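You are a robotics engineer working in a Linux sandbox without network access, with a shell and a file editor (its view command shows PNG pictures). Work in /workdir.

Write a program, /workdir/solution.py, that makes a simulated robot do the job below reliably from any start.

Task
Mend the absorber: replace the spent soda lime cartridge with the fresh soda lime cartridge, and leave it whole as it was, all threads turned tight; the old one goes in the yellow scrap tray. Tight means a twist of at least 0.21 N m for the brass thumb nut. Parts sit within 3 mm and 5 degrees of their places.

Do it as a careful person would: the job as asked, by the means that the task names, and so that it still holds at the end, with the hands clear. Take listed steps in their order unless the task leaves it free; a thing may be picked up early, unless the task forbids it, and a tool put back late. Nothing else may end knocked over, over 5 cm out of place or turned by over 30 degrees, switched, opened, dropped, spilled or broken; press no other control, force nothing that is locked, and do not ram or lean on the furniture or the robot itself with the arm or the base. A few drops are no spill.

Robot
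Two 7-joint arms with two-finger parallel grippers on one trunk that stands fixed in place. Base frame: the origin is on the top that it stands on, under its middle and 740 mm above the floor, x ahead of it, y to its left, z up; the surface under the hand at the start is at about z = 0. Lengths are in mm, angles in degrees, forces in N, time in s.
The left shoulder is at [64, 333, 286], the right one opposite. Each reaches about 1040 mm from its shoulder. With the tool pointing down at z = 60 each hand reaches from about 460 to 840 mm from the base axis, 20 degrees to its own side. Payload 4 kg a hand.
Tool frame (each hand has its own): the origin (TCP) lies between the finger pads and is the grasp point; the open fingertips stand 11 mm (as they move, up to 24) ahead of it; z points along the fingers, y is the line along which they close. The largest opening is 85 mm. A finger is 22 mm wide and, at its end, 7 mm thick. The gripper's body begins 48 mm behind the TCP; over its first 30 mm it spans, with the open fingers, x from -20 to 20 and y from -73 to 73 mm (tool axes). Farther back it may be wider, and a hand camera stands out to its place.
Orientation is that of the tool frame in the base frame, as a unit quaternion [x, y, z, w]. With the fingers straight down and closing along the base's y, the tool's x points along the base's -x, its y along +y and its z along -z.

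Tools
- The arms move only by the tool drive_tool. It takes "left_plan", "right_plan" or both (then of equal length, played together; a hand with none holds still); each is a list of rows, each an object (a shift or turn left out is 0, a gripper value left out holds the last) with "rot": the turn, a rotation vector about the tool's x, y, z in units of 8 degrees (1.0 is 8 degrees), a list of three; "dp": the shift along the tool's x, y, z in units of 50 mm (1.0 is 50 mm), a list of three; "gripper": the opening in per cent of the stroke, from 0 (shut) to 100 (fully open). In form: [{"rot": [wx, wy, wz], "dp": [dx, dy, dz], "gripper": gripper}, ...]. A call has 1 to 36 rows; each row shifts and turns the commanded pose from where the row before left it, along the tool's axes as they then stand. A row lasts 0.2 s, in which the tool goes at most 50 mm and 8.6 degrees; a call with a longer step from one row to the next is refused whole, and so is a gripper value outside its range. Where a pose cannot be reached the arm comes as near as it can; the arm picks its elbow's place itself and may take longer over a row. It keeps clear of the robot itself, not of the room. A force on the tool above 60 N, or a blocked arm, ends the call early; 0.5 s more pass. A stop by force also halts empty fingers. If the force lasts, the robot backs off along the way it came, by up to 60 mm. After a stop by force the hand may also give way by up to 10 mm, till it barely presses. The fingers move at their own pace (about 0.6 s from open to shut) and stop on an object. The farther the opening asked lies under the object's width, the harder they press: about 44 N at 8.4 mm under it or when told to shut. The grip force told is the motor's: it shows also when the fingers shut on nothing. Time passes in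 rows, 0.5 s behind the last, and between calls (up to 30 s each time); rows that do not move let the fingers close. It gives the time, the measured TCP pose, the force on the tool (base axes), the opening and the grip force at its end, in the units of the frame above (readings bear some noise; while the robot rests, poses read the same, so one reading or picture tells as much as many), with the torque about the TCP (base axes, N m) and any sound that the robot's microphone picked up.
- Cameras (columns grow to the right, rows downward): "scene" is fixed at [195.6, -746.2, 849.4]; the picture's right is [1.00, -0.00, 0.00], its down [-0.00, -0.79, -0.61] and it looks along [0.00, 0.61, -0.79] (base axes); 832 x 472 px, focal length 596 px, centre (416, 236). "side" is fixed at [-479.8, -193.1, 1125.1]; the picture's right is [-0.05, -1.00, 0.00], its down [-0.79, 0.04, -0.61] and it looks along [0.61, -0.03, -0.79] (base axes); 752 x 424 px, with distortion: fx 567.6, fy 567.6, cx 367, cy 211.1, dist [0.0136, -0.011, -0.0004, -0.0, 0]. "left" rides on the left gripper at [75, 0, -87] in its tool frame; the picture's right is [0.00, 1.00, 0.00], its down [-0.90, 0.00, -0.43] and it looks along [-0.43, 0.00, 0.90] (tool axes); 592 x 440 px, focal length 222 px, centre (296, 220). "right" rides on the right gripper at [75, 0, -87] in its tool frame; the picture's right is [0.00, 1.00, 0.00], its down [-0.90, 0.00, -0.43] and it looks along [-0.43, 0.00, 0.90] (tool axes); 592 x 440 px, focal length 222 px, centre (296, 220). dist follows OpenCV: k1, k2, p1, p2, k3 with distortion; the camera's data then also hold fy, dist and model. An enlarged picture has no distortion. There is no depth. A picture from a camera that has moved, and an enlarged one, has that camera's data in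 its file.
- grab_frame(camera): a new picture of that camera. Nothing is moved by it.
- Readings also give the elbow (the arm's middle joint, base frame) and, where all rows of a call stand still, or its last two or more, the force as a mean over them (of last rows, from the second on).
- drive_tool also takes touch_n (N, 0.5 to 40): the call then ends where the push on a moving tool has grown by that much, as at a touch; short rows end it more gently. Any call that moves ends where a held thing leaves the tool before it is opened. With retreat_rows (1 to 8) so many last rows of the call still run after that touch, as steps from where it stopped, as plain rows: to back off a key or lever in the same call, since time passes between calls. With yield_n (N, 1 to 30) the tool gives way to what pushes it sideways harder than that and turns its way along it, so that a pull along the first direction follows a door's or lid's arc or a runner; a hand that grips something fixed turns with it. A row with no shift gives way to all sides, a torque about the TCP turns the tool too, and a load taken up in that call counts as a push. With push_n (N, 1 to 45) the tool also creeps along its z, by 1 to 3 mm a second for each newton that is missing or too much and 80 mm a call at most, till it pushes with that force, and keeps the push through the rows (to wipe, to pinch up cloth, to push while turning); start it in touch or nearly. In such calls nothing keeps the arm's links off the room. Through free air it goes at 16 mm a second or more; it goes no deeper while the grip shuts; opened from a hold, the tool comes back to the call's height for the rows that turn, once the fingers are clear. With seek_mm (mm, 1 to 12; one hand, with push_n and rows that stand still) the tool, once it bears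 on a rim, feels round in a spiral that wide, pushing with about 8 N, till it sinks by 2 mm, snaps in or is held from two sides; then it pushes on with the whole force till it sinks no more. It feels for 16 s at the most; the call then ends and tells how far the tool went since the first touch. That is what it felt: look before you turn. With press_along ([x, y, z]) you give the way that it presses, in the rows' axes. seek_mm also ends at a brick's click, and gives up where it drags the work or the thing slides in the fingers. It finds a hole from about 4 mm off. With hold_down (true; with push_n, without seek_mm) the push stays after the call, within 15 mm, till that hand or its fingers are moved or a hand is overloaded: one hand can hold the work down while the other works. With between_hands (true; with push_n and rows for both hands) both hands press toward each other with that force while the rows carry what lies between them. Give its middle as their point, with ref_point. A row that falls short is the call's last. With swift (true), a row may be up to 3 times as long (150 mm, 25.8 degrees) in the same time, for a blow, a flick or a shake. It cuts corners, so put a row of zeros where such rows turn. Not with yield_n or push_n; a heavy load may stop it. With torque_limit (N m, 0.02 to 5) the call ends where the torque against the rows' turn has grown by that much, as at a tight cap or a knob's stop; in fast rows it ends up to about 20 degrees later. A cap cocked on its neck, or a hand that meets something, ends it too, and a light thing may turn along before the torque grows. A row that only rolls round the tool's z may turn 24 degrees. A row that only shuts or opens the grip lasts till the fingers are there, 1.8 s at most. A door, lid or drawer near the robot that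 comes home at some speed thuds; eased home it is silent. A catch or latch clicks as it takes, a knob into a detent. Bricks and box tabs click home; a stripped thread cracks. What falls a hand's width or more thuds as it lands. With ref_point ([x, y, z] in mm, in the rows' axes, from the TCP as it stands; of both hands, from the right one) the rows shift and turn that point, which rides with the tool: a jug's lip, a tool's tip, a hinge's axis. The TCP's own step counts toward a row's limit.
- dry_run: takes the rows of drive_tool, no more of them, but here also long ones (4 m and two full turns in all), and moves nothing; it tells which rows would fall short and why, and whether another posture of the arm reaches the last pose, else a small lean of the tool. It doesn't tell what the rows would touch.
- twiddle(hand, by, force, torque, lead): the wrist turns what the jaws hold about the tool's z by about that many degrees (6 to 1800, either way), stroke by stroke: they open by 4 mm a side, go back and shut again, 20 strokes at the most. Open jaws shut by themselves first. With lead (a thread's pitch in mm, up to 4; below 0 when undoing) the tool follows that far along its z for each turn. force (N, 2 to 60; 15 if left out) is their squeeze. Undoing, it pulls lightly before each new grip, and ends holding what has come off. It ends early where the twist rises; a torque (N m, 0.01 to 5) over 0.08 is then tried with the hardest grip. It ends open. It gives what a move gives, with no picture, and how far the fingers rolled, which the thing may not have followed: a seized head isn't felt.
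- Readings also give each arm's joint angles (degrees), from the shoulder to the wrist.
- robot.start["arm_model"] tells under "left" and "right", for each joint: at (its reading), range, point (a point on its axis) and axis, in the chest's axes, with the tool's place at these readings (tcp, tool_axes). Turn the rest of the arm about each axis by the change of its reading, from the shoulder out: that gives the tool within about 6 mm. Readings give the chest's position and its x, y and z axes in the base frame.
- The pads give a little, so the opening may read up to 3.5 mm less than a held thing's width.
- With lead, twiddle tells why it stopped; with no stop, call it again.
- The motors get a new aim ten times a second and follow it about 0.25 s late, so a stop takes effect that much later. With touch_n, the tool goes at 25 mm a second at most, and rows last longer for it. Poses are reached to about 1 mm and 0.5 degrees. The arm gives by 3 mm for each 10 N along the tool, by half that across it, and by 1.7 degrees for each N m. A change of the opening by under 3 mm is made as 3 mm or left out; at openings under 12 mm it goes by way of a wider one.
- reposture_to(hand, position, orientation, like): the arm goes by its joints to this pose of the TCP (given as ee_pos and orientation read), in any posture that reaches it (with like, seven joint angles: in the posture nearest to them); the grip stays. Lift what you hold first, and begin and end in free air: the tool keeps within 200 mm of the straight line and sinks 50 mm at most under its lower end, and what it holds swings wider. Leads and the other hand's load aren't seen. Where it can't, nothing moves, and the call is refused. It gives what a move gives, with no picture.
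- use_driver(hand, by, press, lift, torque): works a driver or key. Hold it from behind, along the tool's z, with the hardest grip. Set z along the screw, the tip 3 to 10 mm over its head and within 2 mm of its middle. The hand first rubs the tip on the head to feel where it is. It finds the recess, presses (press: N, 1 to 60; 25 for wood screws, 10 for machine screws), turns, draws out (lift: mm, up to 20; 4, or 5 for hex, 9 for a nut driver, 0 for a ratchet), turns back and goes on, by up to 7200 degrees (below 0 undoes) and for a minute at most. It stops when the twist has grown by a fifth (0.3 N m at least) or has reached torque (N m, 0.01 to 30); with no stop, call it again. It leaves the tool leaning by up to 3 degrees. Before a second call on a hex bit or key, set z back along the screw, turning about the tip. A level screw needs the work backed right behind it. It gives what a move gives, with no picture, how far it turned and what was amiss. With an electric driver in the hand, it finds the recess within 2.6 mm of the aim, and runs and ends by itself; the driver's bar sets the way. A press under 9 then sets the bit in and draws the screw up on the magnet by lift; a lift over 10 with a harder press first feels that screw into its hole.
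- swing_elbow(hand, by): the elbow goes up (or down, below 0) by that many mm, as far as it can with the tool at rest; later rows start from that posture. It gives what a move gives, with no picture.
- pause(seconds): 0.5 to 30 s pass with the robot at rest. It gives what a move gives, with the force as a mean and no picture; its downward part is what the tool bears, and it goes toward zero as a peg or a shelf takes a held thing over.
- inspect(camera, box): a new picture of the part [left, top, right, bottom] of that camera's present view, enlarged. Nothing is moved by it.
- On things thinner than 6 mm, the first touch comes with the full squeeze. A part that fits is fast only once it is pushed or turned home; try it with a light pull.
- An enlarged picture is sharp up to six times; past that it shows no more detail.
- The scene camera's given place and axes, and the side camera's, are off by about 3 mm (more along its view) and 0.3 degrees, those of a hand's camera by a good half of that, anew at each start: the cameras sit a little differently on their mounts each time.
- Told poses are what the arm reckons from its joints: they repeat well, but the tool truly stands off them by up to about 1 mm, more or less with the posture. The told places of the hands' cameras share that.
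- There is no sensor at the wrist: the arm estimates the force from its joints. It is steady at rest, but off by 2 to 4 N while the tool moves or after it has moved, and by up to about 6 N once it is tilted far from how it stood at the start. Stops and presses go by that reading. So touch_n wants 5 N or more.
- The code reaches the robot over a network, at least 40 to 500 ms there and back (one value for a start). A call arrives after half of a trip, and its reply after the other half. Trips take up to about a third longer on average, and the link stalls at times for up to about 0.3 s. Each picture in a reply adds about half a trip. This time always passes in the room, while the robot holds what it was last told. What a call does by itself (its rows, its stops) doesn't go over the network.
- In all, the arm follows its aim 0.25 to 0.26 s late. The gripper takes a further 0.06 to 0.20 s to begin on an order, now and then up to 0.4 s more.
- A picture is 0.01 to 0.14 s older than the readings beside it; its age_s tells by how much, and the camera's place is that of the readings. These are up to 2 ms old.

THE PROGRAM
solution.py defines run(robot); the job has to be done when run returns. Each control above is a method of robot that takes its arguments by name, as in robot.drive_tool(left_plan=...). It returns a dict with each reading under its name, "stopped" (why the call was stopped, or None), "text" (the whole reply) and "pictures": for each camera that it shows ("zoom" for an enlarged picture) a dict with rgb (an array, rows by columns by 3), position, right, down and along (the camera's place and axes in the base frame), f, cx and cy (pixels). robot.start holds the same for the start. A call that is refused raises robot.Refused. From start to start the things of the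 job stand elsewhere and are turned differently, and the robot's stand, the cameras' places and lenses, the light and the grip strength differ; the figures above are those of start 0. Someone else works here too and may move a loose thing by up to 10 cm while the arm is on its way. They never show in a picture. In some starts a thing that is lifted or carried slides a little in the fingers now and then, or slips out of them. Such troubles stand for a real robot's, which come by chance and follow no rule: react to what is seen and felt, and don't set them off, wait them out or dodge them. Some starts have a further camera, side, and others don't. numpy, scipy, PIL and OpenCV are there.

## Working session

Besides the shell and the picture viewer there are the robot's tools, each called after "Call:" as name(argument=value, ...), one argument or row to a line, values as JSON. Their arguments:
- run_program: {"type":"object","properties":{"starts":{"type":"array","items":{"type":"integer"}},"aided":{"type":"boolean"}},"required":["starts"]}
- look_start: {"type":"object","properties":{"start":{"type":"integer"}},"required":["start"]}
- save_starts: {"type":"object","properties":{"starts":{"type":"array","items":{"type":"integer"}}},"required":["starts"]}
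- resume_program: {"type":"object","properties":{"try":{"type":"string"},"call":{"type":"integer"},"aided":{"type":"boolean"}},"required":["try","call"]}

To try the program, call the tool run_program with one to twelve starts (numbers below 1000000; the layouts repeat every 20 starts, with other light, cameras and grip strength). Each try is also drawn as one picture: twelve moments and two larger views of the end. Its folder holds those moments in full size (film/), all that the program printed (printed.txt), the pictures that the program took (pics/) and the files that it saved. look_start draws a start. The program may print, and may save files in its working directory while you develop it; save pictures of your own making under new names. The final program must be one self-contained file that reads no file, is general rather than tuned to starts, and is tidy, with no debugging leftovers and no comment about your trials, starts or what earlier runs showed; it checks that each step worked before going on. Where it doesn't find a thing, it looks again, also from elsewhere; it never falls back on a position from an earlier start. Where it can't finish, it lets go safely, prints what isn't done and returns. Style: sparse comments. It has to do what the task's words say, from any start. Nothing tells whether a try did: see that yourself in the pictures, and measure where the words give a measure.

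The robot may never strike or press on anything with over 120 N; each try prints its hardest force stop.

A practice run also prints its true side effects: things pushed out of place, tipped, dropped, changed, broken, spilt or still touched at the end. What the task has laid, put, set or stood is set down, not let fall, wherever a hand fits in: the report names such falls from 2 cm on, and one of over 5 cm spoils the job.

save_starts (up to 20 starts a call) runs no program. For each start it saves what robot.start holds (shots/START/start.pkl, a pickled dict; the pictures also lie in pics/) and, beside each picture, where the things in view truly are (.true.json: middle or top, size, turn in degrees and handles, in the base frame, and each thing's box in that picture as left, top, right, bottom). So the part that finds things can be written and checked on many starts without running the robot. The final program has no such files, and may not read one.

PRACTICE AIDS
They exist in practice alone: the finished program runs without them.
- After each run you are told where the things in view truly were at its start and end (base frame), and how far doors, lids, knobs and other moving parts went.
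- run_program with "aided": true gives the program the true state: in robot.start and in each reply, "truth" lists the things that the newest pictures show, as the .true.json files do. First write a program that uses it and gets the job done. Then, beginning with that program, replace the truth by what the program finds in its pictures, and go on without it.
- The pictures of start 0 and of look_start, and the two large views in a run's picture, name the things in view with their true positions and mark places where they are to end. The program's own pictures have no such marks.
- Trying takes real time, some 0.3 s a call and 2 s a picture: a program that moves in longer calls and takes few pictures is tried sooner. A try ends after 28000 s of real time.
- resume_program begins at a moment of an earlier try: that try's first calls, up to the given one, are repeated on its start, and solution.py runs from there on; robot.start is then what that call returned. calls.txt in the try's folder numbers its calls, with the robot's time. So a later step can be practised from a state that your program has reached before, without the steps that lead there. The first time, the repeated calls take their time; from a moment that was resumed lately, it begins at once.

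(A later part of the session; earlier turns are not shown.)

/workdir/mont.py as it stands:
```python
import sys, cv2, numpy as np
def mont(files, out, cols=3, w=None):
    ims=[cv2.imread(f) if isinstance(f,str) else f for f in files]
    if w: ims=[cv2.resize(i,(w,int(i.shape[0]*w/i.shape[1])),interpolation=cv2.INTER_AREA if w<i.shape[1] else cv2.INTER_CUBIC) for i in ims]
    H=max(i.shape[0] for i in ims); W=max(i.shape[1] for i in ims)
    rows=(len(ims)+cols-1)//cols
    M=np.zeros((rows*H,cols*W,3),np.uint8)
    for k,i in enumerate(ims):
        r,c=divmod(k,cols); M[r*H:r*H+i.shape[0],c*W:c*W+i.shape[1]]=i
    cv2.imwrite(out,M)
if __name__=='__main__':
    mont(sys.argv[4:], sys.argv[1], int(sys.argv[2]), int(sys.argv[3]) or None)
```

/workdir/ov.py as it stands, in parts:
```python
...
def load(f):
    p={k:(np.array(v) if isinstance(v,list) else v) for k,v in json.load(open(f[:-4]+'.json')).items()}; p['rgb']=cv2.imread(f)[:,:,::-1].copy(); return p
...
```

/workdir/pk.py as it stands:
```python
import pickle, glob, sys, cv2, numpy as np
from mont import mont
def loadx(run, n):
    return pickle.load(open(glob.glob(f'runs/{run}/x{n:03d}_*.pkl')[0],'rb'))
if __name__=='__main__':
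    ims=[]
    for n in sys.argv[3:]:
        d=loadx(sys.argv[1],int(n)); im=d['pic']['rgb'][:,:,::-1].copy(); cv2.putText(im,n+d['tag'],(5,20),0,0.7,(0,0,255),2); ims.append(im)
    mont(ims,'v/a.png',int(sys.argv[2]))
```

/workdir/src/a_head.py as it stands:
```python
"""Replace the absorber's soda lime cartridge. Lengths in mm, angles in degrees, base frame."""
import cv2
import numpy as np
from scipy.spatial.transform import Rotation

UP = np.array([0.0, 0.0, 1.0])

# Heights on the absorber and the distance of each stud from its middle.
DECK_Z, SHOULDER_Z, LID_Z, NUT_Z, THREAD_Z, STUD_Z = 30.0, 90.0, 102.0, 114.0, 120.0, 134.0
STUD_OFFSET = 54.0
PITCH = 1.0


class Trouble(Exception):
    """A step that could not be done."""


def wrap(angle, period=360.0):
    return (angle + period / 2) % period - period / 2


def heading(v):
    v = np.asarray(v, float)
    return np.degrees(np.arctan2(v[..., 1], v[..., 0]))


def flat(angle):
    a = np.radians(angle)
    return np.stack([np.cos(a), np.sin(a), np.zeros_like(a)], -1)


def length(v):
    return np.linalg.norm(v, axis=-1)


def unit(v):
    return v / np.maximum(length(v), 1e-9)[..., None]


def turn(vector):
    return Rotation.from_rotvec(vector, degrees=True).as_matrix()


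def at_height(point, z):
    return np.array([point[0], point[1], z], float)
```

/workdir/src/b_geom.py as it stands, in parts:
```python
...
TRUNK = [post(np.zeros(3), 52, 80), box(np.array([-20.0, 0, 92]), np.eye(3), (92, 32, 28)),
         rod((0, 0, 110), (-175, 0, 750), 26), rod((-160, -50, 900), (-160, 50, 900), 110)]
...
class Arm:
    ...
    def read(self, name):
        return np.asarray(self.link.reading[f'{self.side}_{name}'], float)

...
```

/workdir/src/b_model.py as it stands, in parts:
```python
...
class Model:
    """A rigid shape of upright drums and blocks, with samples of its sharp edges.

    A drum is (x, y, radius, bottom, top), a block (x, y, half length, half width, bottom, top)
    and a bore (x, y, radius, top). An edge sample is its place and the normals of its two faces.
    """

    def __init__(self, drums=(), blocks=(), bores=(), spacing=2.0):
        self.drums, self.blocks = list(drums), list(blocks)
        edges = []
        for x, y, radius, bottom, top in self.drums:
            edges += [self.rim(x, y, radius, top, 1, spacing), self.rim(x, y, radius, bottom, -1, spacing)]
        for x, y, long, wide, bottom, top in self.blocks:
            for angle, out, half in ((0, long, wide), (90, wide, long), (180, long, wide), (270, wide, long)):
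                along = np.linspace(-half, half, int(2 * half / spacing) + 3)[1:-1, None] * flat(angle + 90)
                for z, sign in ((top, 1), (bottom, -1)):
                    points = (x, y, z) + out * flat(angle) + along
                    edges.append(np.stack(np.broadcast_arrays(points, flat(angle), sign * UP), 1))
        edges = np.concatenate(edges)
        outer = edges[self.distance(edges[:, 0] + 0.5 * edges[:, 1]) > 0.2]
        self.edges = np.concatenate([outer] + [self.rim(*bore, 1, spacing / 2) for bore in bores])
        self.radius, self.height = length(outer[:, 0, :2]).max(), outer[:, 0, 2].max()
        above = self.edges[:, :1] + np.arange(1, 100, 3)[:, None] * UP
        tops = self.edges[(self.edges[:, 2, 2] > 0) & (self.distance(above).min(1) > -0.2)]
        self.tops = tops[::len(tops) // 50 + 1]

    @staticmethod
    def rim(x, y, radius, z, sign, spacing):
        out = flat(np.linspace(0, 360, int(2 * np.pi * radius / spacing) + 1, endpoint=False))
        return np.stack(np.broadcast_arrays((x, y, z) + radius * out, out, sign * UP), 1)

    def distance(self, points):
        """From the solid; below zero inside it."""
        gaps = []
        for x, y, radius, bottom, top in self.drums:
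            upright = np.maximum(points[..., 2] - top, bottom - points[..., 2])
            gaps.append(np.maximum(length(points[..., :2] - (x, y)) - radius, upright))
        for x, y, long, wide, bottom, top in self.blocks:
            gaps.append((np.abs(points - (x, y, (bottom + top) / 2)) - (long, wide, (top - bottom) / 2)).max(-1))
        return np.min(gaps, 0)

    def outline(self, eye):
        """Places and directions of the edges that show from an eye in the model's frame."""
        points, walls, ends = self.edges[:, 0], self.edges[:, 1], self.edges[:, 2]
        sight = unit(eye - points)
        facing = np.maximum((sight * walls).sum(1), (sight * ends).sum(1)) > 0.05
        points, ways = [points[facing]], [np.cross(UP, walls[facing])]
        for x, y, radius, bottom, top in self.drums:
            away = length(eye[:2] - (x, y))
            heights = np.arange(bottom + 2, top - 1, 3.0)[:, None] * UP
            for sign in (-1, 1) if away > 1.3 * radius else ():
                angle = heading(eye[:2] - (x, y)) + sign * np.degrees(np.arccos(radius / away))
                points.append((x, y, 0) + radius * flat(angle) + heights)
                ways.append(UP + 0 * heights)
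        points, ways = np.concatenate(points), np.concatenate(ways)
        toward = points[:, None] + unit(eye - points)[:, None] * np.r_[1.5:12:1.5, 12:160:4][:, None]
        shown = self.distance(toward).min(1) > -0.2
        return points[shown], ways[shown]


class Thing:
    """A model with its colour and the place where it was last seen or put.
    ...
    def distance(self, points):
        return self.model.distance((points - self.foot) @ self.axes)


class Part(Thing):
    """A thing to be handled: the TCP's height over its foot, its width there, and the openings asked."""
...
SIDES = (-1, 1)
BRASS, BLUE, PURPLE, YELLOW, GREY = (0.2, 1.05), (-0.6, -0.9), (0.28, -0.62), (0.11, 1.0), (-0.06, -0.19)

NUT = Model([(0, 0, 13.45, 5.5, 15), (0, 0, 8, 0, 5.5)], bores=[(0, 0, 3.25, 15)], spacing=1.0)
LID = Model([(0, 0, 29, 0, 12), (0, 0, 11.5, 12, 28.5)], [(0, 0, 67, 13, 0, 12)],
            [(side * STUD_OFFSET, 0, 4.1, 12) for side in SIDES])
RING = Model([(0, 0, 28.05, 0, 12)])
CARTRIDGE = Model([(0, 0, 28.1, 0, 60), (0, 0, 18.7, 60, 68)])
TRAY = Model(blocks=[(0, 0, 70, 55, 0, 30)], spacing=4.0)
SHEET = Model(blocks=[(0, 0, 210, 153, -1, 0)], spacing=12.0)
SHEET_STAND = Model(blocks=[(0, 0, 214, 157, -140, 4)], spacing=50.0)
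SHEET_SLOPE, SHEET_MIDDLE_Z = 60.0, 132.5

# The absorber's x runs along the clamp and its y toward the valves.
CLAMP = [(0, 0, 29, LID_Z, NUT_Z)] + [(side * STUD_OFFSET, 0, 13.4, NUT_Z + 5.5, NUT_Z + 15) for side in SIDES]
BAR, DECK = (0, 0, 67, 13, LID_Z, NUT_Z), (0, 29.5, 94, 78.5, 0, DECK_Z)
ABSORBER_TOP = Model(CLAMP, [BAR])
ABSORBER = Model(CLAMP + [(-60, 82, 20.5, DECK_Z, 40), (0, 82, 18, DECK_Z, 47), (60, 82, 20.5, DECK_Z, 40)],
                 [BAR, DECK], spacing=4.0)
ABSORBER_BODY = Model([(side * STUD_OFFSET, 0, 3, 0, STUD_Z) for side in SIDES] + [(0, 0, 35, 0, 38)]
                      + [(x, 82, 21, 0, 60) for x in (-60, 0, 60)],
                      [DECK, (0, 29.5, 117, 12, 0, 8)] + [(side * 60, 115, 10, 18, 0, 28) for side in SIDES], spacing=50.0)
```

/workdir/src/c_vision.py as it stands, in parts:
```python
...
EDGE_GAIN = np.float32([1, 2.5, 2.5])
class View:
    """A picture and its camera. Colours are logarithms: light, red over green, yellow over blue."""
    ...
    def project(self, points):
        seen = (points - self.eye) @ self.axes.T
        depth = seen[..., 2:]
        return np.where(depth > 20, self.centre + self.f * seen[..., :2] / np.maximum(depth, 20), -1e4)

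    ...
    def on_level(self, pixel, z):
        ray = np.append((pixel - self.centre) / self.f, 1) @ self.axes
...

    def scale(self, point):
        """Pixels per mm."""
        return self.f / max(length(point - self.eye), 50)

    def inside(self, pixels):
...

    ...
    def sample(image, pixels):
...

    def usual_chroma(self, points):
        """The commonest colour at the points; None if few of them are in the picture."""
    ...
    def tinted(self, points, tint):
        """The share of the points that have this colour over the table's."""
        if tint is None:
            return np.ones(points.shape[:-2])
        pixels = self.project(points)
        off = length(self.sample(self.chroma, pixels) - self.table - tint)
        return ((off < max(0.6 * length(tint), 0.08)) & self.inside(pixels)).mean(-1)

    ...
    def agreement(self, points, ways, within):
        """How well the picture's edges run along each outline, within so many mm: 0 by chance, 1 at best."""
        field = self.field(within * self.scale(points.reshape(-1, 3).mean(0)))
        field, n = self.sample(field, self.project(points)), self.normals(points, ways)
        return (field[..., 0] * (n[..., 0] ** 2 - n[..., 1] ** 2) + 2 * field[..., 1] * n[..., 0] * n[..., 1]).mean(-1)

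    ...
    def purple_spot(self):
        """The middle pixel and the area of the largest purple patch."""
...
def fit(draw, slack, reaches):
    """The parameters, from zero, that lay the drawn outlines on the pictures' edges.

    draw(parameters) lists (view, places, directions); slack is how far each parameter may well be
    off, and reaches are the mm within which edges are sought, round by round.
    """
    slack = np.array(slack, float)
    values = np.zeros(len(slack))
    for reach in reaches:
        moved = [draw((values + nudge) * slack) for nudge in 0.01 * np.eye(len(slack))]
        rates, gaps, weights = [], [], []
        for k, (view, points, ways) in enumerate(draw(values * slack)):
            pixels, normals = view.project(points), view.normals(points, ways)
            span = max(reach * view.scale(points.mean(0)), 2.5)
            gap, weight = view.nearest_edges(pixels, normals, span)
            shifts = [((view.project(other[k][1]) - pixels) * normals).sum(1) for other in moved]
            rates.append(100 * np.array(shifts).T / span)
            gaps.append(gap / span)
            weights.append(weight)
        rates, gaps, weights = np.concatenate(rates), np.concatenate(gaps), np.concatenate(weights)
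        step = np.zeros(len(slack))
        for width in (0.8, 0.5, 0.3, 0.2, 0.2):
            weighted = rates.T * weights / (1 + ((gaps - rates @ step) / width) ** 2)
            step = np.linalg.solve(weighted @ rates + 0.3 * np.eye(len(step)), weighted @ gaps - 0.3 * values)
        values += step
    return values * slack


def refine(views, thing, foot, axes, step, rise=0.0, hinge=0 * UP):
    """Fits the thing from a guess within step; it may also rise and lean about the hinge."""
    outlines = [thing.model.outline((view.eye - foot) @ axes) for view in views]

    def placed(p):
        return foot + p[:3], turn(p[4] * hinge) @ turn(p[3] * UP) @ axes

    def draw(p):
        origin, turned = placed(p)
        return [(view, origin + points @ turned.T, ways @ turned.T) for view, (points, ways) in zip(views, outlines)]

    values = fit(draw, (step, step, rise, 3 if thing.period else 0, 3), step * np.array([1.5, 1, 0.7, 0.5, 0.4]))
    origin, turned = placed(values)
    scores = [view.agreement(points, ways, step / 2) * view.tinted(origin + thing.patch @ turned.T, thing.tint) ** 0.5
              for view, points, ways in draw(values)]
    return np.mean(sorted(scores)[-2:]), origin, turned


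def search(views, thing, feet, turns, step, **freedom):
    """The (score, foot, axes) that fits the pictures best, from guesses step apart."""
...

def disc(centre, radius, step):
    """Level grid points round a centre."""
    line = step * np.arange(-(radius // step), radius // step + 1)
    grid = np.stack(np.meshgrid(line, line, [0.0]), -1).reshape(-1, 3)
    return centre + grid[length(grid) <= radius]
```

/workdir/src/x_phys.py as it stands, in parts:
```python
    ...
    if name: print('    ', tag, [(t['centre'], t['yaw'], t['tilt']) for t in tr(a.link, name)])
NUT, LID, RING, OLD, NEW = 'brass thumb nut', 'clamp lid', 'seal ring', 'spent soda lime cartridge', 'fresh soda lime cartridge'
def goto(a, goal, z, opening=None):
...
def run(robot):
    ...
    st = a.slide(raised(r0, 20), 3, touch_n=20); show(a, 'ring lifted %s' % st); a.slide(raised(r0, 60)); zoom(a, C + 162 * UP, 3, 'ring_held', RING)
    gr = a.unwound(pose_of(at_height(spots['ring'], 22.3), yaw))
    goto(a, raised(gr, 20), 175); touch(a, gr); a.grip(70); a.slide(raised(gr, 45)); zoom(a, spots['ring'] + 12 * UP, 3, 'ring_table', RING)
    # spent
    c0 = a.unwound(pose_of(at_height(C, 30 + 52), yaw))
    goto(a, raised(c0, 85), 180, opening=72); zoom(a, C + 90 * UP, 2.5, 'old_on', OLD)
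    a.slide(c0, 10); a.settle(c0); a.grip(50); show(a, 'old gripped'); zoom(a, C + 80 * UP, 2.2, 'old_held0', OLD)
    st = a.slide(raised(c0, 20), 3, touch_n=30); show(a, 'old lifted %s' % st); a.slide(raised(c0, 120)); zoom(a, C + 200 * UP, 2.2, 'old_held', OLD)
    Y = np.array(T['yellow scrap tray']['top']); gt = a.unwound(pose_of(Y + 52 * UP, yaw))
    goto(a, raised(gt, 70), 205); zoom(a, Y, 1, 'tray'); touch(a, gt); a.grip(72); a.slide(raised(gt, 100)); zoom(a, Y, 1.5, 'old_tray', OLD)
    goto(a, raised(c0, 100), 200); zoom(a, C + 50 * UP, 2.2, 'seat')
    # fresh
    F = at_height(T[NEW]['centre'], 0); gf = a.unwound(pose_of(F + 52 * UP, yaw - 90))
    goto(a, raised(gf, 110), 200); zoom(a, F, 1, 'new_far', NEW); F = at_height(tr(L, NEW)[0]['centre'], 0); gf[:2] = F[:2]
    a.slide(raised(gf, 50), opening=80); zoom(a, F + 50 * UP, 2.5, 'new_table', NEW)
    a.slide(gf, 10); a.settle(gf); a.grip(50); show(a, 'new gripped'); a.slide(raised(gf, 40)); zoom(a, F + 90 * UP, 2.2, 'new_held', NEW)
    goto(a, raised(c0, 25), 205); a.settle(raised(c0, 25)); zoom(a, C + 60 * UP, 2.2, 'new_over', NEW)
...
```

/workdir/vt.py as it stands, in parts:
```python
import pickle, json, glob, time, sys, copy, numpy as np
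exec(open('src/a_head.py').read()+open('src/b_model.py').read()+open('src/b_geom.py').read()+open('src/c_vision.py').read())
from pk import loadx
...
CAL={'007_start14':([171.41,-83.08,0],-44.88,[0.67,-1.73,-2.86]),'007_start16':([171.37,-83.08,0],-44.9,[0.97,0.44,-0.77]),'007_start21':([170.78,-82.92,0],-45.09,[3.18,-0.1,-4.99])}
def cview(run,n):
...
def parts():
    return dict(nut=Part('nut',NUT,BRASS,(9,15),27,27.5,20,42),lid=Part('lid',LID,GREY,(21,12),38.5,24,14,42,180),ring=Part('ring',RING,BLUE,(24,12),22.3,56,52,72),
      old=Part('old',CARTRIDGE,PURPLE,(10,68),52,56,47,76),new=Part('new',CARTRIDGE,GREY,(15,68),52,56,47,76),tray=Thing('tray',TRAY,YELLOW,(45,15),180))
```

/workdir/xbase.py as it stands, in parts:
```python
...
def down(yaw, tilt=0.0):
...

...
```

```bash
cd /workdir && python3 - <<'E'
s=open('src/b_model.py').read()
s=s.replace('''    A drum is (x, y, radius, bottom, top), a block (x, y, half length, half width, bottom, top)
    and a bore (x, y, radius, top). An edge sample is its place and the normals of its two faces.''','''    A drum or bore is (x, y, radius, bottom, top), a block (x, y, half length, half width, bottom,
    top). An edge sample is its place and the normals of its two faces.''')
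s=s.replace('''        self.drums, self.blocks = list(drums), list(blocks)
        edges = []
        for x, y, radius, bottom, top in self.drums:
            edges += [self.rim(x, y, radius, top, 1, spacing), self.rim(x, y, radius, bottom, -1, spacing)]
''','''        self.drums, self.blocks, self.bores = drums, blocks, bores
        edges = []
        for sense, rounds in ((1, drums), (-1, bores)):
            for x, y, radius, bottom, top in rounds:
                out = flat(np.linspace(0, 360, int(2 * np.pi * max(radius, 8) / spacing), endpoint=False))
                for z, sign in ((top, 1), (bottom, -1)):
                    edges.append(np.stack(np.broadcast_arrays((x, y, z) + radius * out, sense * out, sign * UP), 1))
''')
s=s.replace("for x, y, long, wide, bottom, top in self.blocks:\n            for angle","for x, y, long, wide, bottom, top in blocks:\n            for angle")
a=s.index("        outer = edges["); b=s.index("        above = ")
s=s[:a]+'''        self.edges = edges[self.distance(edges[:, 0] + 0.5 * edges[:, 1]) > 0.2]
        self.radius, self.height = length(edges[:, 0, :2]).max(), edges[:, 0, 2].max()
'''+s[b:]
a=s.index("    @staticmethod\n    def rim"); b=s.index("    def distance(self, points):\n        \"\"\"From")
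s=s[:a]+s[b:]
s=s.replace("        return np.min(gaps, 0)","        holes = [radius - length(points[..., :2] - (x, y)) for x, y, radius, _, _ in self.bores]\n        return np.max([np.min(gaps, 0)] + holes, 0)")
s=s.replace("NUT = Model([(0, 0, 13.45, 5.5, 15), (0, 0, 8, 0, 5.5)], bores=[(0, 0, 3.25, 15)], spacing=1.0)","NUT = Model([(0, 0, 13.35, 4.8, 15), (0, 0, 8, 0, 4.8)], bores=[(0, 0, 3.25, 0, 15)], spacing=0.8)")
s=s.replace("0, 4.1, 12) for","0, 4.1, 0, 12) for").replace("RING = Model([(0, 0, 28.05, 0, 12)])","RING = Model([(0, 0, 28.1, 0, 12)], bores=[(0, 0, 21.3, 0, 12)])").replace("(0, 0, 18.7, 60, 68)","(0, 0, 19, 60, 68)").replace("13.4, NUT_Z + 5.5","13.35, NUT_Z + 4.8")
open('src/b_model.py','w').write(s)
E
grep -h "gripped" runs/007_start{14,16,21}/printed.txt | cut -c1-100 | grep -v nut | head -20
cat > t1.py <<'E'
from vt import *
P=parts(); ims=[]
for run in CAL:
    names={int(f.split('/x')[1][:3]):f.split('_',2)[2][:-4] for f in glob.glob(f'runs/{run}/x*.pkl')}
    for n in sorted(names):
        tag=names[n]; k=tag.split('_')[0]; what=tag[len(k)+1:]
        if k not in P or k in('tray','old') or what not in ('held','over') or tag=='lid_over': continue
        d,v=cview(run,n); part=P[k]; X=d['axes']; hy=heading(X[:,0]); out=''
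        g=np.array([(x,0,z) for x in range(-8,9,2) for z in range(-4,15,2)]); feet=d['pos']+(g+(0,0,part.hold))@X.T
        turns=[turn(p*X[:,1])@turn(UP*(hy+y)) for p in range(-12,13,4) for y in ((-6,-3,0,3,6) if part.period else (0,))]
        f0=d['pos']+X@(0,0,part.hold); a0=X@np.diag([1,-1,-1])
        for s,f,a in (refine([v],part,f0,a0,1.5),refine([v],part,f0,a0,1.5,rise=2),refine([v],part,f0,a0,1.5,rise=2,hinge=X[:,1]),search([v],part,feet,turns,2,rise=2,hinge=X[:,1])):
            up=X.T@a[:,2]; out+=' | %.2f %s p%.1f'%(s,np.round(X.T@(f-d['pos'])-(0,0,part.hold),1),np.degrees(np.arctan2(up[0],-up[2])))
        print(run[-2:],n,tag,out)
E
python3 t1.py
```

```text
lid gripped t=282.6 pose=[171.6 -83.  140.5 -44.9   0.1] w=24.1 gf=42.5 F=[1.3 0.1 3.4] Mz=-0.11 q3=
ring gripped t=317.6 pose=[172.7 -82.8 112.  -45.2  -0.1] w=55.9 gf=16.7 F=[-0.3 -0.1  0.7] Mz=-0.09
old gripped t=337.7 pose=[171.8 -82.5  82.5 -44.9  -0. ] w=55.9 gf=24.9 F=[0.9 1.6 1.7] Mz=-0.21 q3=
new gripped t=372.6 pose=[ 117.2  119.4   54.4 -135.1   -0.3] w=55.5 gf=25.3 F=[ 0.6 -0.2  0.3] Mz=-
ring gripped t=397.7 pose=[ 338.2 -122.1   22.4  -45.     0.1] w=55.9 gf=16.2 F=[0.5 0.7 0.9] Mz=0.0
lid gripped t=420.2 pose=[65.8 23.1 72.4 45.  -0.1] w=15.2 gf=0.0 F=[1.4 0.4 1.4] Mz=-0.03 q3=-26.8 
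lid gripped t=318.1 pose=[172.  -82.8 140.9 -45.    0.1] w=23.6 gf=47.0 F=[0.9 0.3 0.2] Mz=-0.08 q3=
ring gripped t=354.7 pose=[171.9 -82.6 112.1 -44.9   0. ] w=56.1 gf=17.1 F=[0.8 0.9 0.2] Mz=0.02 q3=
old gripped t=379.1 pose=[171.6 -82.8  81.8 -45.   -0.3] w=56.1 gf=40.8 F=[1.  1.1 1.4] Mz=0.13 q3=1
new gripped t=420.3 pose=[ 104.2  113.9   52.6 -135.    -0.1] w=55.5 gf=37.2 F=[1.2 0.9 0.1] Mz=0.15
ring gripped t=451.8 pose=[ 338.2 -122.1   21.8  -45.    -0.2] w=53.6 gf=0.1 F=[1.8 1.2 0. ] Mz=0.02
lid gripped t=480.1 pose=[65.5 23.  73.3 45.   0.1] w=14.9 gf=0.0 F=[ 1.  -0.1  0.6] Mz=0.04 q3=-25.
lid gripped t=328.9 pose=[171.9 -83.1 140.3 -45.   -0.3] w=24.0 gf=45.0 F=[-0.3  0.4 -0.5] Mz=-0.06 
ring gripped t=366.5 pose=[172.3 -83.3 112.4 -44.9   0.2] w=56.0 gf=17.2 F=[ 1.2  0.4 -0.7] Mz=-0.1 
old gripped t=391.5 pose=[172.  -82.7  82.7 -44.9  -0.1] w=56.0 gf=26.5 F=[ 2.  -2.8 -1.2] Mz=-0.05 
new gripped t=430.4 pose=[ 131.4  117.2   51.6 -134.8   -0.1] w=56.0 gf=26.7 F=[-0.2  0.4 -0.9] Mz=-
ring gripped t=459.3 pose=[ 338.5 -121.4   22.3  -45.3   -0.1] w=56.0 gf=17.1 F=[ 0.2 -0.8 -0.8] Mz=
lid gripped t=485.9 pose=[66.8 24.3 70.1 45.   0.3] w=15.2 gf=0.1 F=[ 0.4  0.6 -1.6] Mz=0.05 q3=-20.
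14 9 nut_held  | 0.78 [ 0.6 -0.3  0. ] p0.0 | 0.78 [ 0.4 -0.3  0.4] p0.0 | 0.78 [ 0.7 -0.3  0.2] p-0.7 | 0.82 [ 1.4 -0.3 -0.6] p-1.3
14 16 nut_held  | 0.80 [ 0.  -0.2 -0. ] p-0.0 | 0.80 [ 0.1 -0.2 -0.1] p-0.0 | 0.80 [ 0.3 -0.3 -0.2] p-0.7 | 0.84 [ 1.7 -0.3 -1.6] p-2.3
14 21 lid_held  | 0.66 [-0.1  0.3 -0. ] p-0.0 | 0.66 [-0.1  0.3 -0.2] p-0.0 | 0.66 [-0.4  0.3  0.3] p0.9 | 0.66 [ 0.6  0.4 -1.5] p-0.4
14 26 ring_held  | 0.86 [-0.7 -0.1  0. ] p0.0 | 0.87 [-0.4 -0.1 -0.4] p0.0 | 0.87 [-0.5 -0.1 -0.4] p0.1 | 0.87 [-0.5 -0.1 -0.4] p0.0
14 36 new_held  | 0.51 [-0.8 -0.3  0. ] p0.0 | 0.70 [-1.7 -0.4  2. ] p0.0 | 0.70 [-1.8 -0.4  2. ] p0.1 | 0.72 [-1.8 -0.8  2. ] p0.1
14 37 new_over  | 0.41 [-0.9 -0.   0. ] p-0.0 | 0.63 [-1.7  0.2  2.1] p-0.0 | 0.64 [-1.5  0.2  2.1] p-0.2 | 0.56 [-1.6  0.   0.9] p2.3
14 40 ring_over  | 0.87 [-0.8  0.2 -0. ] p0.0 | 0.88 [-0.5  0.1 -0.4] p0.0 | 0.88 [-0.7  0.1 -0.2] p0.3 | 0.88 [-0.6  0.1 -0.3] p0.3
14 48 nut_over  | 0.77 [ 1.  -0.4 -0. ] p-0.0 | 0.76 [ 0.8 -0.4  0.2] p-0.0 | 0.78 [ 1.4 -0.4 -0.2] p-1.1 | 0.82 [ 3.  -0.5 -1.7] p-3.5
14 49 nut_over  | 0.77 [ 1.2 -0.1 -0. ] p-0.0 | 0.77 [ 1.2 -0.1  0.1] p-0.0 | 0.77 [ 1.4 -0.2 -0.1] p-0.5 | 0.82 [ 2.7 -0.2 -1.4] p-2.0
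14 55 nut_over  | 0.25 [ 0.8 -0.2 -0. ] p-0.0 | 0.68 [ 0.3 -0.3  2.4] p-0.0 | 0.59 [ 0.2 -0.3  1.8] p1.3 | 0.79 [ 2.3 -0.4  0.9] p-2.1
14 56 nut_over  | 0.73 [ 2.  -0.3 -0. ] p-0.0 | 0.74 [ 0.7 -0.4  2.4] p-0.0 | 0.74 [ 1.2 -0.4  2.1] p-1.3 | 0.80 [ 2.9 -0.4  0.2] p-2.8
16 9 nut_held  | 0.79 [0.2 0.2 0. ] p0.0 | 0.78 [-0.4  0.2  0.8] p0.0 | 0.79 [-0.1  0.2  0.7] p-0.9 | 0.82 [ 1.2  0.2 -0.6] p-2.5
16 16 nut_held  | 0.79 [0.3 0.7 0. ] p0.0 | 0.79 [-0.   0.6  0.4] p0.0 | 0.80 [0.2 0.7 0.3] p-0.5 | 0.83 [ 1.5  0.6 -1. ] p-2.1
16 21 lid_held  | 0.63 [-0.2  0.9  0. ] p0.0 | 0.63 [-0.5  0.9  0.4] p0.0 | 0.64 [-0.6  0.9  1.3] p1.0 | 0.62 [-0.6  1.   1.3] p1.0
16 26 ring_held  | 0.85 [-0.1  1.3 -0. ] p-0.0 | 0.85 [ 0.3  1.3 -0.5] p-0.0 | 0.86 [ 0.1  1.3 -0.2] p0.4 | 0.87 [ 0.1  1.3 -0.3] p0.4
16 36 new_held  | 0.68 [ 0.1  0.5 -0. ] p0.0 | 0.71 [-0.4  0.4  0.7] p0.0 | 0.71 [-0.7  0.4  0.7] p0.3 | 0.73 [-0.7  0.4  0.7] p0.3
16 37 new_over  | 0.60 [-0.6  1.2 -0. ] p0.0 | 0.62 [-1.   1.2  0.5] p0.0 | 0.62 [-1.   1.2  0.5] p0.1 | 0.54 [-1.3  0.8 -0.5] p3.4
16 40 ring_over  | 0.00 [-0.1 -0.1  0. ] p-0.0 | 0.00 [ 0.2 -0.1 -0.5] p-0.0 | 0.00 [ 0.3 -0.  -0.5] p-0.2 | 0.00 [-7.6 -0.2 -4. ] p10.7
16 48 nut_over  | 0.78 [0.6 0.3 0. ] p-0.0 | 0.77 [0.4 0.3 0.3] p-0.0 | 0.78 [0.5 0.3 0.2] p-0.5 | 0.82 [ 1.4  0.3 -0.7] p-1.3
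16 49 nut_over  | 0.77 [0.5 0.5 0. ] p0.0 | 0.77 [ 0.6  0.6 -0.1] p0.0 | 0.77 [ 0.6  0.6 -0.1] p-0.2 | 0.82 [ 1.3  0.5 -0.9] p-0.7
16 55 nut_over  | 0.76 [ 1.1  0.5 -0. ] p-0.0 | 0.77 [0.1 0.4 1.3] p-0.0 | 0.77 [0.8 0.4 0.7] p-1.5 | 0.81 [1.4 0.4 0.2] p-2.4
16 56 nut_over  | 0.79 [ 1.9  0.3 -0. ] p-0.0 | 0.78 [0.5 0.3 2. ] p-0.0 | 0.78 [0.8 0.3 1.8] p-1.0 | 0.83 [ 2.7  0.4 -0.3] p-2.5
21 9 nut_held  | 0.78 [ 0.9 -0.   0. ] p0.0 | 0.77 [ 0.2 -0.   1. ] p0.0 | 0.78 [ 0.4 -0.   0.8] p-0.7 | 0.82 [ 2.4  0.  -1.1] p-3.2
21 16 nut_held  | 0.74 [1.1 0.1 0. ] p0.0 | 0.73 [0.4 0.1 0.9] p0.0 | 0.73 [0.5 0.1 0.9] p-0.2 | 0.79 [ 2.7  0.1 -1.2] p-3.1
21 21 lid_held  | 0.62 [-0.3  1.   0. ] p-0.0 | 0.62 [-0.3  1.   0.1] p-0.0 | 0.62 [-0.3  1.   0.1] p0.0 | 0.54 [ 0.4  0.8 -2.2] p-1.7
21 26 ring_held  | 0.87 [-1.5  0.8 -0. ] p-0.0 | 0.87 [-1.4  0.7 -0.2] p-0.0 | 0.87 [-1.6  0.8  0.1] p0.4 | 0.89 [-1.5  0.8 -0.1] p0.3
21 36 new_held  | 0.74 [ 0.5  0.9 -0. ] p-0.0 | 0.75 [ 1.   0.9 -0.6] p-0.0 | 0.76 [ 0.7  0.9 -0.6] p0.4 | 0.77 [ 0.7  1.  -0.6] p0.4
21 37 new_over  | 0.64 [-0.4  0.7  0. ] p-0.0 | 0.68 [ 0.2  0.7 -1. ] p-0.0 | 0.68 [ 0.   0.7 -1. ] p0.2 | 0.69 [ 0.   0.6 -1. ] p0.2
21 40 ring_over  | 0.88 [-1.6  0.9  0. ] p-0.0 | 0.88 [-1.2  0.9 -0.5] p-0.0 | 0.88 [-1.4  0.9 -0.4] p0.2 | 0.90 [-1.4  0.9 -0.3] p0.2
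21 48 nut_over  | 0.75 [-0.  -0.1 -0. ] p-0.0 | 0.75 [-0. -0. -0.] p-0.0 | 0.76 [ 0.3 -0.1 -0.2] p-0.5 | 0.80 [ 1.6 -0.1 -1.4] p-2.6
21 49 nut_over  | 0.76 [ 0.4 -0.2 -0. ] p-0.0 | 0.76 [ 0.4 -0.2  0.1] p-0.0 | 0.76 [ 0.4 -0.2  0. ] p-0.2 | 0.80 [ 1.1 -0.3 -0.7] p-0.8
21 55 nut_over  | 0.12 [-0.4 -0.1  0. ] p0.0 | 0.12 [-0.6 -0.   0.3] p0.0 | 0.10 [-0.5 -0.1  0.1] p1.0 | 0.77 [ 3.  -0.5  3.3] p-2.9
21 56 nut_over  | 0.09 [-0.2  0.   0. ] p-0.0 | 0.10 [-0.5  0.   0.5] p-0.0 | 0.10 [-0.7  0.   0.4] p1.4 | 0.77 [ 2.5 -0.   2.9] p-1.5
```

```bash
cd /workdir && for r in 14 21; do grep -E "nut gripped|over stud|nut_over|touch|tip " runs/007_start$r/printed.txt | cut -c1-230 | tail -9; done; grep -ho "stopped[^|]*" runs/00*/printed.txt | sort | uniq -c | sort -rn | head -5;  grep -h "twiddle" runs/007_start14/printed.txt | cut -c1-420 | head -2
```

```text
     nut_over [([135.0, -43.0, 166.0], 176.0, 0), ([28.0, -85.0, 8.0], 153.0, 0)]
over stud t=451.0 pose=[133.7 -44.6 164.8  71.   -0.1] w=27.4 gf=25.5 F=[ 0.7  0.4 -1.2] Mz=-0.02 q3=-16.4 hardest press of base, trunk or arm so far: 104 N | stops so far: 2
     nut_over [([135.0, -43.0, 146.0], 176.0, 0), ([28.0, -85.0, 8.0], 153.0, 0)]
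  touch stopped in row 13 (left hand): the force on the tool changed by as much as was asked; the commanded pose now lies on the row's line, as far along as the tool got t=455.1 pose=[133.5 -45.6 154.1  71.1  -0.4] w=27.4 gf=25.6 
nut gripped t=596.2 pose=[ 26.8 -85.8  29.1  48.4  -0.3] w=26.6 gf=25.2 F=[0.4 0.1 1.1] Mz=-0.1 q3=-4.4 hardest press of base, trunk or arm so far: 104 N | stops so far: 2
     nut_over [([134.0, -45.0, 121.0], -125.0, 0), ([211.0, -120.0, 165.0], -177.0, 0)]
over stud t=602.6 pose=[ 210.3 -120.7  164.8   78.6   -0.1] w=26.6 gf=24.6 F=[ 0.4 -0.6 -0.3] Mz=-0.19 q3=4.9 hardest press of base, trunk or arm so far: 104 N | stops so far: 2
     nut_over [([134.0, -45.0, 121.0], -125.0, 0), ([211.0, -119.0, 143.0], -177.0, 0)]
  touch stopped in row 19 (left hand): the force on the tool changed by as much as was asked; the commanded pose now lies on the row's line, as far along as the tool got t=607.9 pose=[ 209.5 -122.3  149.1   78.6   -0.2] w=26.6 gf=
     nut_over [([134.0, -44.0, 166.0], 176.0, 0), ([28.0, -86.0, 8.0], 153.0, 0)]
over stud t=533.6 pose=[134.5 -45.3 164.9  70.9  -0.1] w=27.2 gf=31.7 F=[ 0.5  0.9 -3.4] Mz=-0.13 q3=-13.9 
     nut_over [([135.0, -45.0, 145.0], 176.0, 0), ([28.0, -86.0, 8.0], 153.0, 0)]
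  touch stopped in row 18 (left hand): the force on the tool changed by as much as was asked; the commanded pose now lies on the row's line, as far along as the tool got t=539.7 pose=[133.1 -44.7 147.   70.9  -0.1] w=27.2 gf=31.1 
nut gripped t=665.7 pose=[ 27.  -86.9  28.6  48.5  -0.1] w=27.2 gf=32.0 F=[ 0.   1.  -2.5] Mz=0.02 q3=-2.0 
     nut_over [([134.0, -45.0, 121.0], 175.0, 0), ([211.0, -120.0, 162.0], -177.0, 0)]
over stud t=671.7 pose=[ 210.1 -120.7  165.2   78.6   -0.1] w=26.8 gf=31.4 F=[-0.8  1.  -1.7] Mz=-0.05 q3=5.8 
     nut_over [([134.0, -45.0, 121.0], 175.0, 0), ([211.0, -119.0, 142.0], -177.0, 0)]
  touch stopped in row 18 (left hand): the force on the tool changed by as much as was asked; the commanded pose now lies on the row's line, as far along as the tool got t=677.8 pose=[ 209.5 -122.1  151.8   78.4   -0.1] w=26.8 gf=
     15 stopped: the twist at the wrist rose to the torque asked for
      5 stopped in row 5 (left hand): the force on the tool changed by as much as was asked; the commanded pose now lies on the row's line, as far along as the tool got
      2 stopped in row 6 (left hand): the force on the tool changed by as much as was asked; the commanded pose now lies on the row's line, as far along as the tool got
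      2 stopped in row 15 (left hand): the force on the tool changed by as much as was asked; the commanded pose now lies on the row's line, as far along as the tool got
      1 stopped', 'text', 't', 'left_ee_pos', 'left_orientation', 'left_wrist_force', 'left_moment', 'left_gripper_width', 'left_grip_force', 'left_joint angles', 'left_elbow', 'right_ee_pos', 'right_orientation', 'right_wrist_force', 'right_moment', 'right_gripper_width', 'right_grip_force', 'right_joint angles', 'right_elbow', 'chest position', 'chest axes', 'truth', 'pictures', 'arm_model'])
twiddle 0.35 t=581.6 pose=[ 133.6  -44.4  141.1 -143.2   -0.6] w=41.1 gf=0.0 F=[-0.9 -0.5 -0.8] Mz=-0.07 q3=-49.1 hardest press of base, trunk or arm so far: 104 N | stops so far: 2 | fingers rolled: 655.0 | strokes: 6 | stopped: the twist at the wrist rose to the torque asked for
twiddle 0.3 t=706.4 pose=[ 209.8 -120.9  143.1 -194.6   -0.5] w=41.1 gf=0.0 F=[0.  0.6 1.8] Mz=-0.1 q3=-56.9 hardest press of base, trunk or arm so far: 104 N | stops so far: 2 | fingers rolled: 352.0 | strokes: 4 | stopped: the twist at the wrist rose to the torque asked for
```

```bash
cd /workdir && cat > t1.py <<'E'
from vt import *
def circ(c,r,z,a0,a1,n=60):
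    a=np.linspace(a0,a1,n); o=flat(a); return np.array([c[0],c[1],z])+r*o, np.cross(UP,o)
for run in CAL:
    d,v=cview(run,30); c=at_height(d['pos'],d['pos'][2]-52.4); h=heading(v.eye[:2]-c[:2])
    p=fit(lambda p:[(v,)+circ(c+(p[0],p[1],0),17,c[2]+68,0,360)],[2,2],(3,2,1,.7,.5)); c=c+(p[0],p[1],0)
    ts=np.arange(-6,66,.25); out=[]
    for t in ts:
        P,W=circ(c,28.1,c[2]+t,h-25,h+25); out.append(v.sample(v.colour,v.project(P)[None])[0].mean(0))
    g=length(np.diff(np.array(out)*EDGE_GAIN,axis=0)); print(p,[(ts[i]+.12,round(float(g[i]),2)) for i in range(1,len(g)-1) if g[i]>g[i-1] and g[i]>=g[i+1] and g[i]>.2*g.max()])
import pickle
s=pickle.load(open('shots/1/start.pkl','rb')); print(s['arm_model']['left']['point'], s['arm_model']['left']['axis'][6], s['arm_model']['right']['axis'][6])
E
python3 t1.py
```

```text
[-0.32  0.15] [(np.float64(1.12), 0.1), (np.float64(10.37), 0.16), (np.float64(52.87), 0.3)]
[-1.24 -0.46] [(np.float64(0.12), 0.11), (np.float64(9.37), 0.17), (np.float64(53.12), 0.35)]
[-1.27 -0.12] [(np.float64(0.62), 0.13), (np.float64(9.87), 0.17), (np.float64(53.62), 0.38)]
[[60.0, 330.0, -128.3], [62.2, 334.9, 0.0], [185.6, 288.0, 163.9], [302.6, 230.4, 329.2], [460.6, 94.4, 331.8], [542.8, 27.6, 332.4], [542.6, 27.4, 164.9]] [-0.0007, -0.0003, -1.0] [0.0002, 0.0013, 1.0]
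```

```bash
cd /workdir && mkdir -p old && cp src/b_geom.py old/b_geom.py && git init -q . 2>/dev/null; cat > src/a_head.py <<'E'
"""Replace the absorber's soda lime cartridge. Lengths in mm, angles in degrees, base frame."""
import cv2
import numpy as np
from scipy.spatial.transform import Rotation

UP = np.array([0.0, 0.0, 1.0])

# On the absorber: where the foot of each part sits, where a loose nut rests, and the studs.
DECK_Z, RING_Z, LID_Z, NUT_Z, THREAD_Z, STUD_Z = 30.0, 90.0, 102.0, 114.0, 120.0, 134.0
STUD_OFFSET, PITCH = 54.0, 1.0
TRAY_FLOOR_Z = 4.0


class Setback(Exception):
    """A step went wrong and may be tried again."""


class Trouble(Exception):
    """The job cannot go on."""


def wrap(angle, period=360.0):
    return (angle + period / 2) % period - period / 2


def heading(v):
    v = np.asarray(v, float)
    return np.degrees(np.arctan2(v[..., 1], v[..., 0]))


def flat(angle):
    a = np.radians(angle)
    return np.stack([np.cos(a), np.sin(a), np.zeros_like(a)], -1)


def length(v):
    return np.sqrt(np.einsum('...i,...i', v, v))


def unit(v):
    return v / np.maximum(length(v), 1e-9)[..., None]


def turn(vector):
    return Rotation.from_rotvec(vector, degrees=True).as_matrix()


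def at_height(point, z):
    return np.array([point[0], point[1], z], float)


def apart(a, b):
    """The level distance between points."""
    return length(np.asarray(a)[..., :2] - np.asarray(b)[..., :2])


def disc(centre, radius, step):
    """Level grid points round a centre."""
    ticks = step * np.arange(-(radius // step), radius // step + 1)
    grid = np.stack(np.meshgrid(ticks, ticks, [0.0]), -1).reshape(-1, 3)
    return centre + grid[length(grid) <= radius]
E
python3 - <<'E'
s=open('src/c_vision.py').read()
s=s[:s.index("\n\ndef disc(")]
s=s.replace('''        """The share of the points that have this colour over the table's."""
        if tint is None:
            return np.ones(points.shape[:-2])
''','''        """Which points have this colour over the table's."""
        if tint is None:
            return np.ones(points.shape[:-1])
''').replace("return ((off < max(0.6 * length(tint), 0.08)) & self.inside(pixels)).mean(-1)","return (off < max(0.6 * np.hypot(*tint), 0.08)) & self.inside(pixels)")
s=s.replace('''    scores = [view.agreement(points, ways, step / 2) * view.tinted(origin + thing.patch @ turned.T, thing.tint) ** 0.5
              for view, points, ways in draw(values)]''','''    patch = origin + thing.patch @ turned.T
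    scores = [view.agreement(points, ways, step / 2) * view.tinted(patch, thing.tint).mean() ** 0.5
              for view, points, ways in draw(values)]''')
s=s.replace("thing.tint)\n        likely","thing.tint).mean(1)\n        likely")
open('src/c_vision.py','w').write(s)
s=open('src/b_model.py').read()
a=s.index("        gaps = []\n"); b=s.index("        holes = ")
s=s[:a]+'''        beyond = [np.stack([apart(points, (x, y)) - radius, np.abs(points[..., 2] - (top + bottom) / 2) - (top - bottom) / 2], -1)
                  for x, y, radius, bottom, top in self.drums]
        beyond += [np.abs(points - (x, y, (top + bottom) / 2)) - (long, wide, (top - bottom) / 2)
                   for x, y, long, wide, bottom, top in self.blocks]
        gaps = [length(np.maximum(q, 0)) + np.minimum(q.max(-1), 0) for q in beyond]
'''+s[b:]
s=s.replace("radius - length(points[..., :2] - (x, y)) for","radius - apart(points, (x, y)) for").replace("away = length(eye[:2] - (x, y))","away = apart(eye, (x, y))")
s=s.replace("CARTRIDGE = Model([(0, 0, 28.1, 0, 60), (0, 0, 19, 60, 68)])","FRESH = Model([(0, 0, 28.1, 0, 60), (0, 0, 19, 60, 68)])\nSPENT = Model([(0, 0, 28.1, 0, 9), (0, 0, 28.1, 9, 53), (0, 0, 28.1, 53, 60), (0, 0, 17, 60, 68)])")
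s+='''TRUNK = Model([(0, 0, 52, 0, 80)], [(-20, 0, 92, 32, 64, 120)], spacing=50.0)
'''
open('src/b_model.py','w').write(s)
s=open('vt.py').read()
s=s.replace("open('src/b_geom.py').read()+open('src/c_vision.py').read()","open('src/c_vision.py').read()+open('src/d_arm.py').read()").replace("'old',CARTRIDGE","'old',SPENT").replace("'new',CARTRIDGE","'new',FRESH")
open('vt.py','w').write(s)
E
rm src/b_geom.py; mv src/x_phys.py old/; sed -i "s#open('src/b_geom.py').read()#open('old/b_geom.py').read()#" t_plan.py
cat > src/d_arm.py <<'E'


# ---------------------------------------------------------------- arms
# A pose is (x, y, z, yaw, tilt): yaw is the heading of the camera's side of the hand, and tilt
# swings the fingers toward that side about their closing line, which stays level.

UPPER_ARM, FOREARM, WRIST_TO_TCP = 421.0, 314.0, 310.0
ROLL_RANGE, ELBOW_SWAY = 155.0, 22.0
FULL_OPENING = 85.0
OUT_OF_REACH = -1000.0


def rod(a, b, radius):
    """The distance function of a round-ended rod."""
    a, b = np.asarray(a, float), np.asarray(b, float)

    def distance(points):
        t = np.clip((points - a) @ (b - a) / ((b - a) @ (b - a)), 0, 1)
        return length(points - a - t[..., None] * (b - a)) - radius
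    return distance


BODY = [TRUNK.distance, rod((0, 0, 110), (-175, 0, 750), 26), rod((-160, -50, 900), (-160, 50, 900), 110)]


def tool_axes(poses):
    ahead, tilt = flat(poses[..., 3]), np.radians(poses[..., 4])[..., None]
    x = ahead * np.cos(tilt) + UP * np.sin(tilt)
    z = ahead * np.sin(tilt) - UP * np.cos(tilt)
    return np.stack([x, np.cross(z, x), z], -1)


def pose_of(point, yaw, tilt=0.0):
    return np.array([point[0], point[1], point[2], yaw, tilt], float)


def raised(pose, by):
    return pose + np.array([0, 0, by, 0, 0])


def line(a, b, step=30.0, spin=7.5):
    """Poses from a (left out) to b."""
    d = b - a
    count = int(np.ceil(max(length(d[:3]) / step, np.hypot(d[3], d[4]) / spin, 1e-6)))
    return a + d * np.arange(1, count + 1)[:, None] / count


def hand_spheres(opening):
    """The hand as rows of (x, y, z, radius) in the tool frame."""
    half = opening / 2
    tip = np.sqrt(57.15 ** 2 - (half - 5) ** 2) - 32.7
    spheres = [(0, 0, -100, 42), (-28, 0, -85, 22), (88, 0, -88, 22), (55, 0, -102, 12), (0, 0, -310, 62)]
    spheres += [(0, 0, z, 40) for z in range(-135, -280, -35)]
    spheres += [(62, y, -147, 25) for y in (-30, 0, 30)] + [(0, y, -70, 23) for y in (-40, -15, 15, 40)]
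    for side in SIDES:
        spheres += [(x, side * (half + 4), tip - back, 5) for x in (-6, 6) for back in (5, 14, 23, 32)]
        for t in np.linspace(0, 1, 4):
            y, z = (half + 12) * (1 - t) + 60 * t, (tip - 42) * (1 - t) - 70 * t
            spheres += [(x, side * y, z, 12) for x in (-6, 6)]
    return np.array(spheres, float)


class Link:
    """The robot and its newest readings."""

    def __init__(self, robot):
        self.robot, self.reading = robot, dict(robot.start)

    def call(self, name, **arguments):
        try:
            reply = getattr(self.robot, name)(**arguments)
        except self.robot.Refused as refusal:
            raise Setback(f'{name} was refused: {refusal}')
        self.reading.update(reply)
        return reply


class Camera:
    """A camera; a hand's rides with its arm, and its place on the mount can be corrected."""

    def __init__(self, link, name, arm=None):
        self.link, self.name, self.arm = link, name, arm
        self.start = View(link.robot.start['pictures'][name])
        self.origin, self.axes = self.mount()
        self.shift, self.table = np.zeros(3), None

    def mount(self):
        return (self.arm.position, self.arm.axes) if self.arm else (np.zeros(3), np.eye(3))

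    def look(self, point=None, span=0.0):
        """A picture of so many mm round the point, or of the whole view."""
        origin, axes = self.mount()
        size = np.array(self.start.colour.shape[1::-1], float)
        middle, half = size / 2, size / 2 - 2
        if point is not None:
            then = self.origin + self.axes @ axes.T @ (point - origin)
            half = half * np.clip(span * self.start.f / self.start.range(then) / half[1], 1 / 6, 1)
            middle = np.clip(self.start.project(then), half + 1, size - half - 1)
        box = np.r_[middle - half, middle + half].tolist()
        picture = self.link.call('inspect', camera=self.name, box=box)['pictures']['zoom']
        return View(picture, axes @ self.shift, self.table)


class Arm:
    def __init__(self, link, side):
        self.link, self.side = link, side
        model = link.reading['arm_model'][side]
        self.shoulder = link.reading['chest position'] + at_height(model['point'][0], model['point'][1][2])
        self.roll_sign = np.sign(model['axis'][6][2])
        self.outward = 90.0 * np.sign(self.shoulder[1])
        self.camera = Camera(link, side, self)
        self.rest = pose_of(at_height(self.shoulder + 300 * flat(self.outward), 400), self.outward)
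        self.rest[3] += np.clip(self.roll(self.pose), -130, 130)
        self.load = None
        self.anchor()

    def read(self, name):
        return np.asarray(self.link.reading[f'{self.side}_{name}'], float)

    @property
    def position(self):
        return self.read('ee_pos')

    @property
    def axes(self):
        return Rotation.from_quat(self.read('orientation')).as_matrix()

    @property
    def opening(self):
        return float(self.read('gripper_width'))

    @property
    def pose(self):
        """The measured pose, its yaw counted the way that the wrist is wound."""
        axes = self.axes
        yaw = heading(axes[:, 1]) + 90
        tilt = np.degrees(np.arctan2(axes[:, 2] @ flat(yaw), -axes[2, 2]))
        wound = self.bearing(self.position) + self.roll_sign * self.read('joint angles')[6]
        return pose_of(self.position, wound + wrap(yaw - wound), tilt)

    def holds(self, part):
        return abs(self.opening - part.width) < 4.5 and self.read('grip_force') > 4

    def bearing(self, points):
        return heading(points[..., :3] - self.shoulder)

    def roll(self, poses):
        return poses[..., 3] - self.bearing(poses)

    def poses_at(self, point, yaws, tilt=0.0):
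        """Poses at the point, their yaws brought into the wrist's range."""
        bearing = self.bearing(point)
        return np.array([pose_of(point, bearing + wrap(yaw - bearing), tilt) for yaw in yaws])

    # Planning

    def posture(self, poses):
        """The wrist, the elbow (on top and swayed either way), and whether the joints allow it."""
        axes = tool_axes(poses)
        wrist = poses[:, :3] - WRIST_TO_TCP * axes[:, :, 2]
        span, along = length(wrist - self.shoulder), unit(wrist - self.shoulder)
        sideways = unit(np.cross(UP, along))
        near = (UPPER_ARM ** 2 - FOREARM ** 2 + span ** 2) / (2 * span)
        high = np.sqrt(np.maximum(UPPER_ARM ** 2 - near ** 2, 0))[:, None]
        elbows = [self.shoulder + along * near[:, None] + high * (np.cross(along, sideways) * np.cos(a) + sideways * np.sin(a))
                  for a in np.radians([0, -ELBOW_SWAY, ELBOW_SWAY])]
        forearm = unit(wrist - elbows[0])
        hinge = np.cross(forearm, axes[:, :, 2])
        bend = np.degrees(np.arctan2(length(hinge), (forearm * axes[:, :, 2]).sum(1)))
        roll = np.degrees(np.arctan2((hinge * axes[:, :, 0]).sum(1), -(hinge * axes[:, :, 1]).sum(1)))
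        roll = self.roll(poses) + wrap(roll - self.roll(poses))
        fits = (span > 262) & (span < 712) & (bend > 18) & (bend < 110) & (np.abs(roll) <= ROLL_RANGE)
        return wrist, elbows, fits & ((hinge * sideways).sum(1) > 0.3 * length(hinge))

    def shapes(self, pose):
        (wrist,), elbows, _ = self.posture(pose[None])
        outer = self.shoulder + 55 * flat(self.bearing(wrist) + self.outward)
        return [rod(at_height(self.shoulder, 0), self.shoulder, 50), rod(self.shoulder, outer, 50),
                rod(outer, elbows[0][0], 55), rod(elbows[0][0], wrist, 58), rod(wrist, pose[:3], 75)]

    def clearance(self, poses, spheres, shapes):
        """For each pose, the least gap between the arm and the shapes."""
        wrist, elbows, fits = self.posture(poses)
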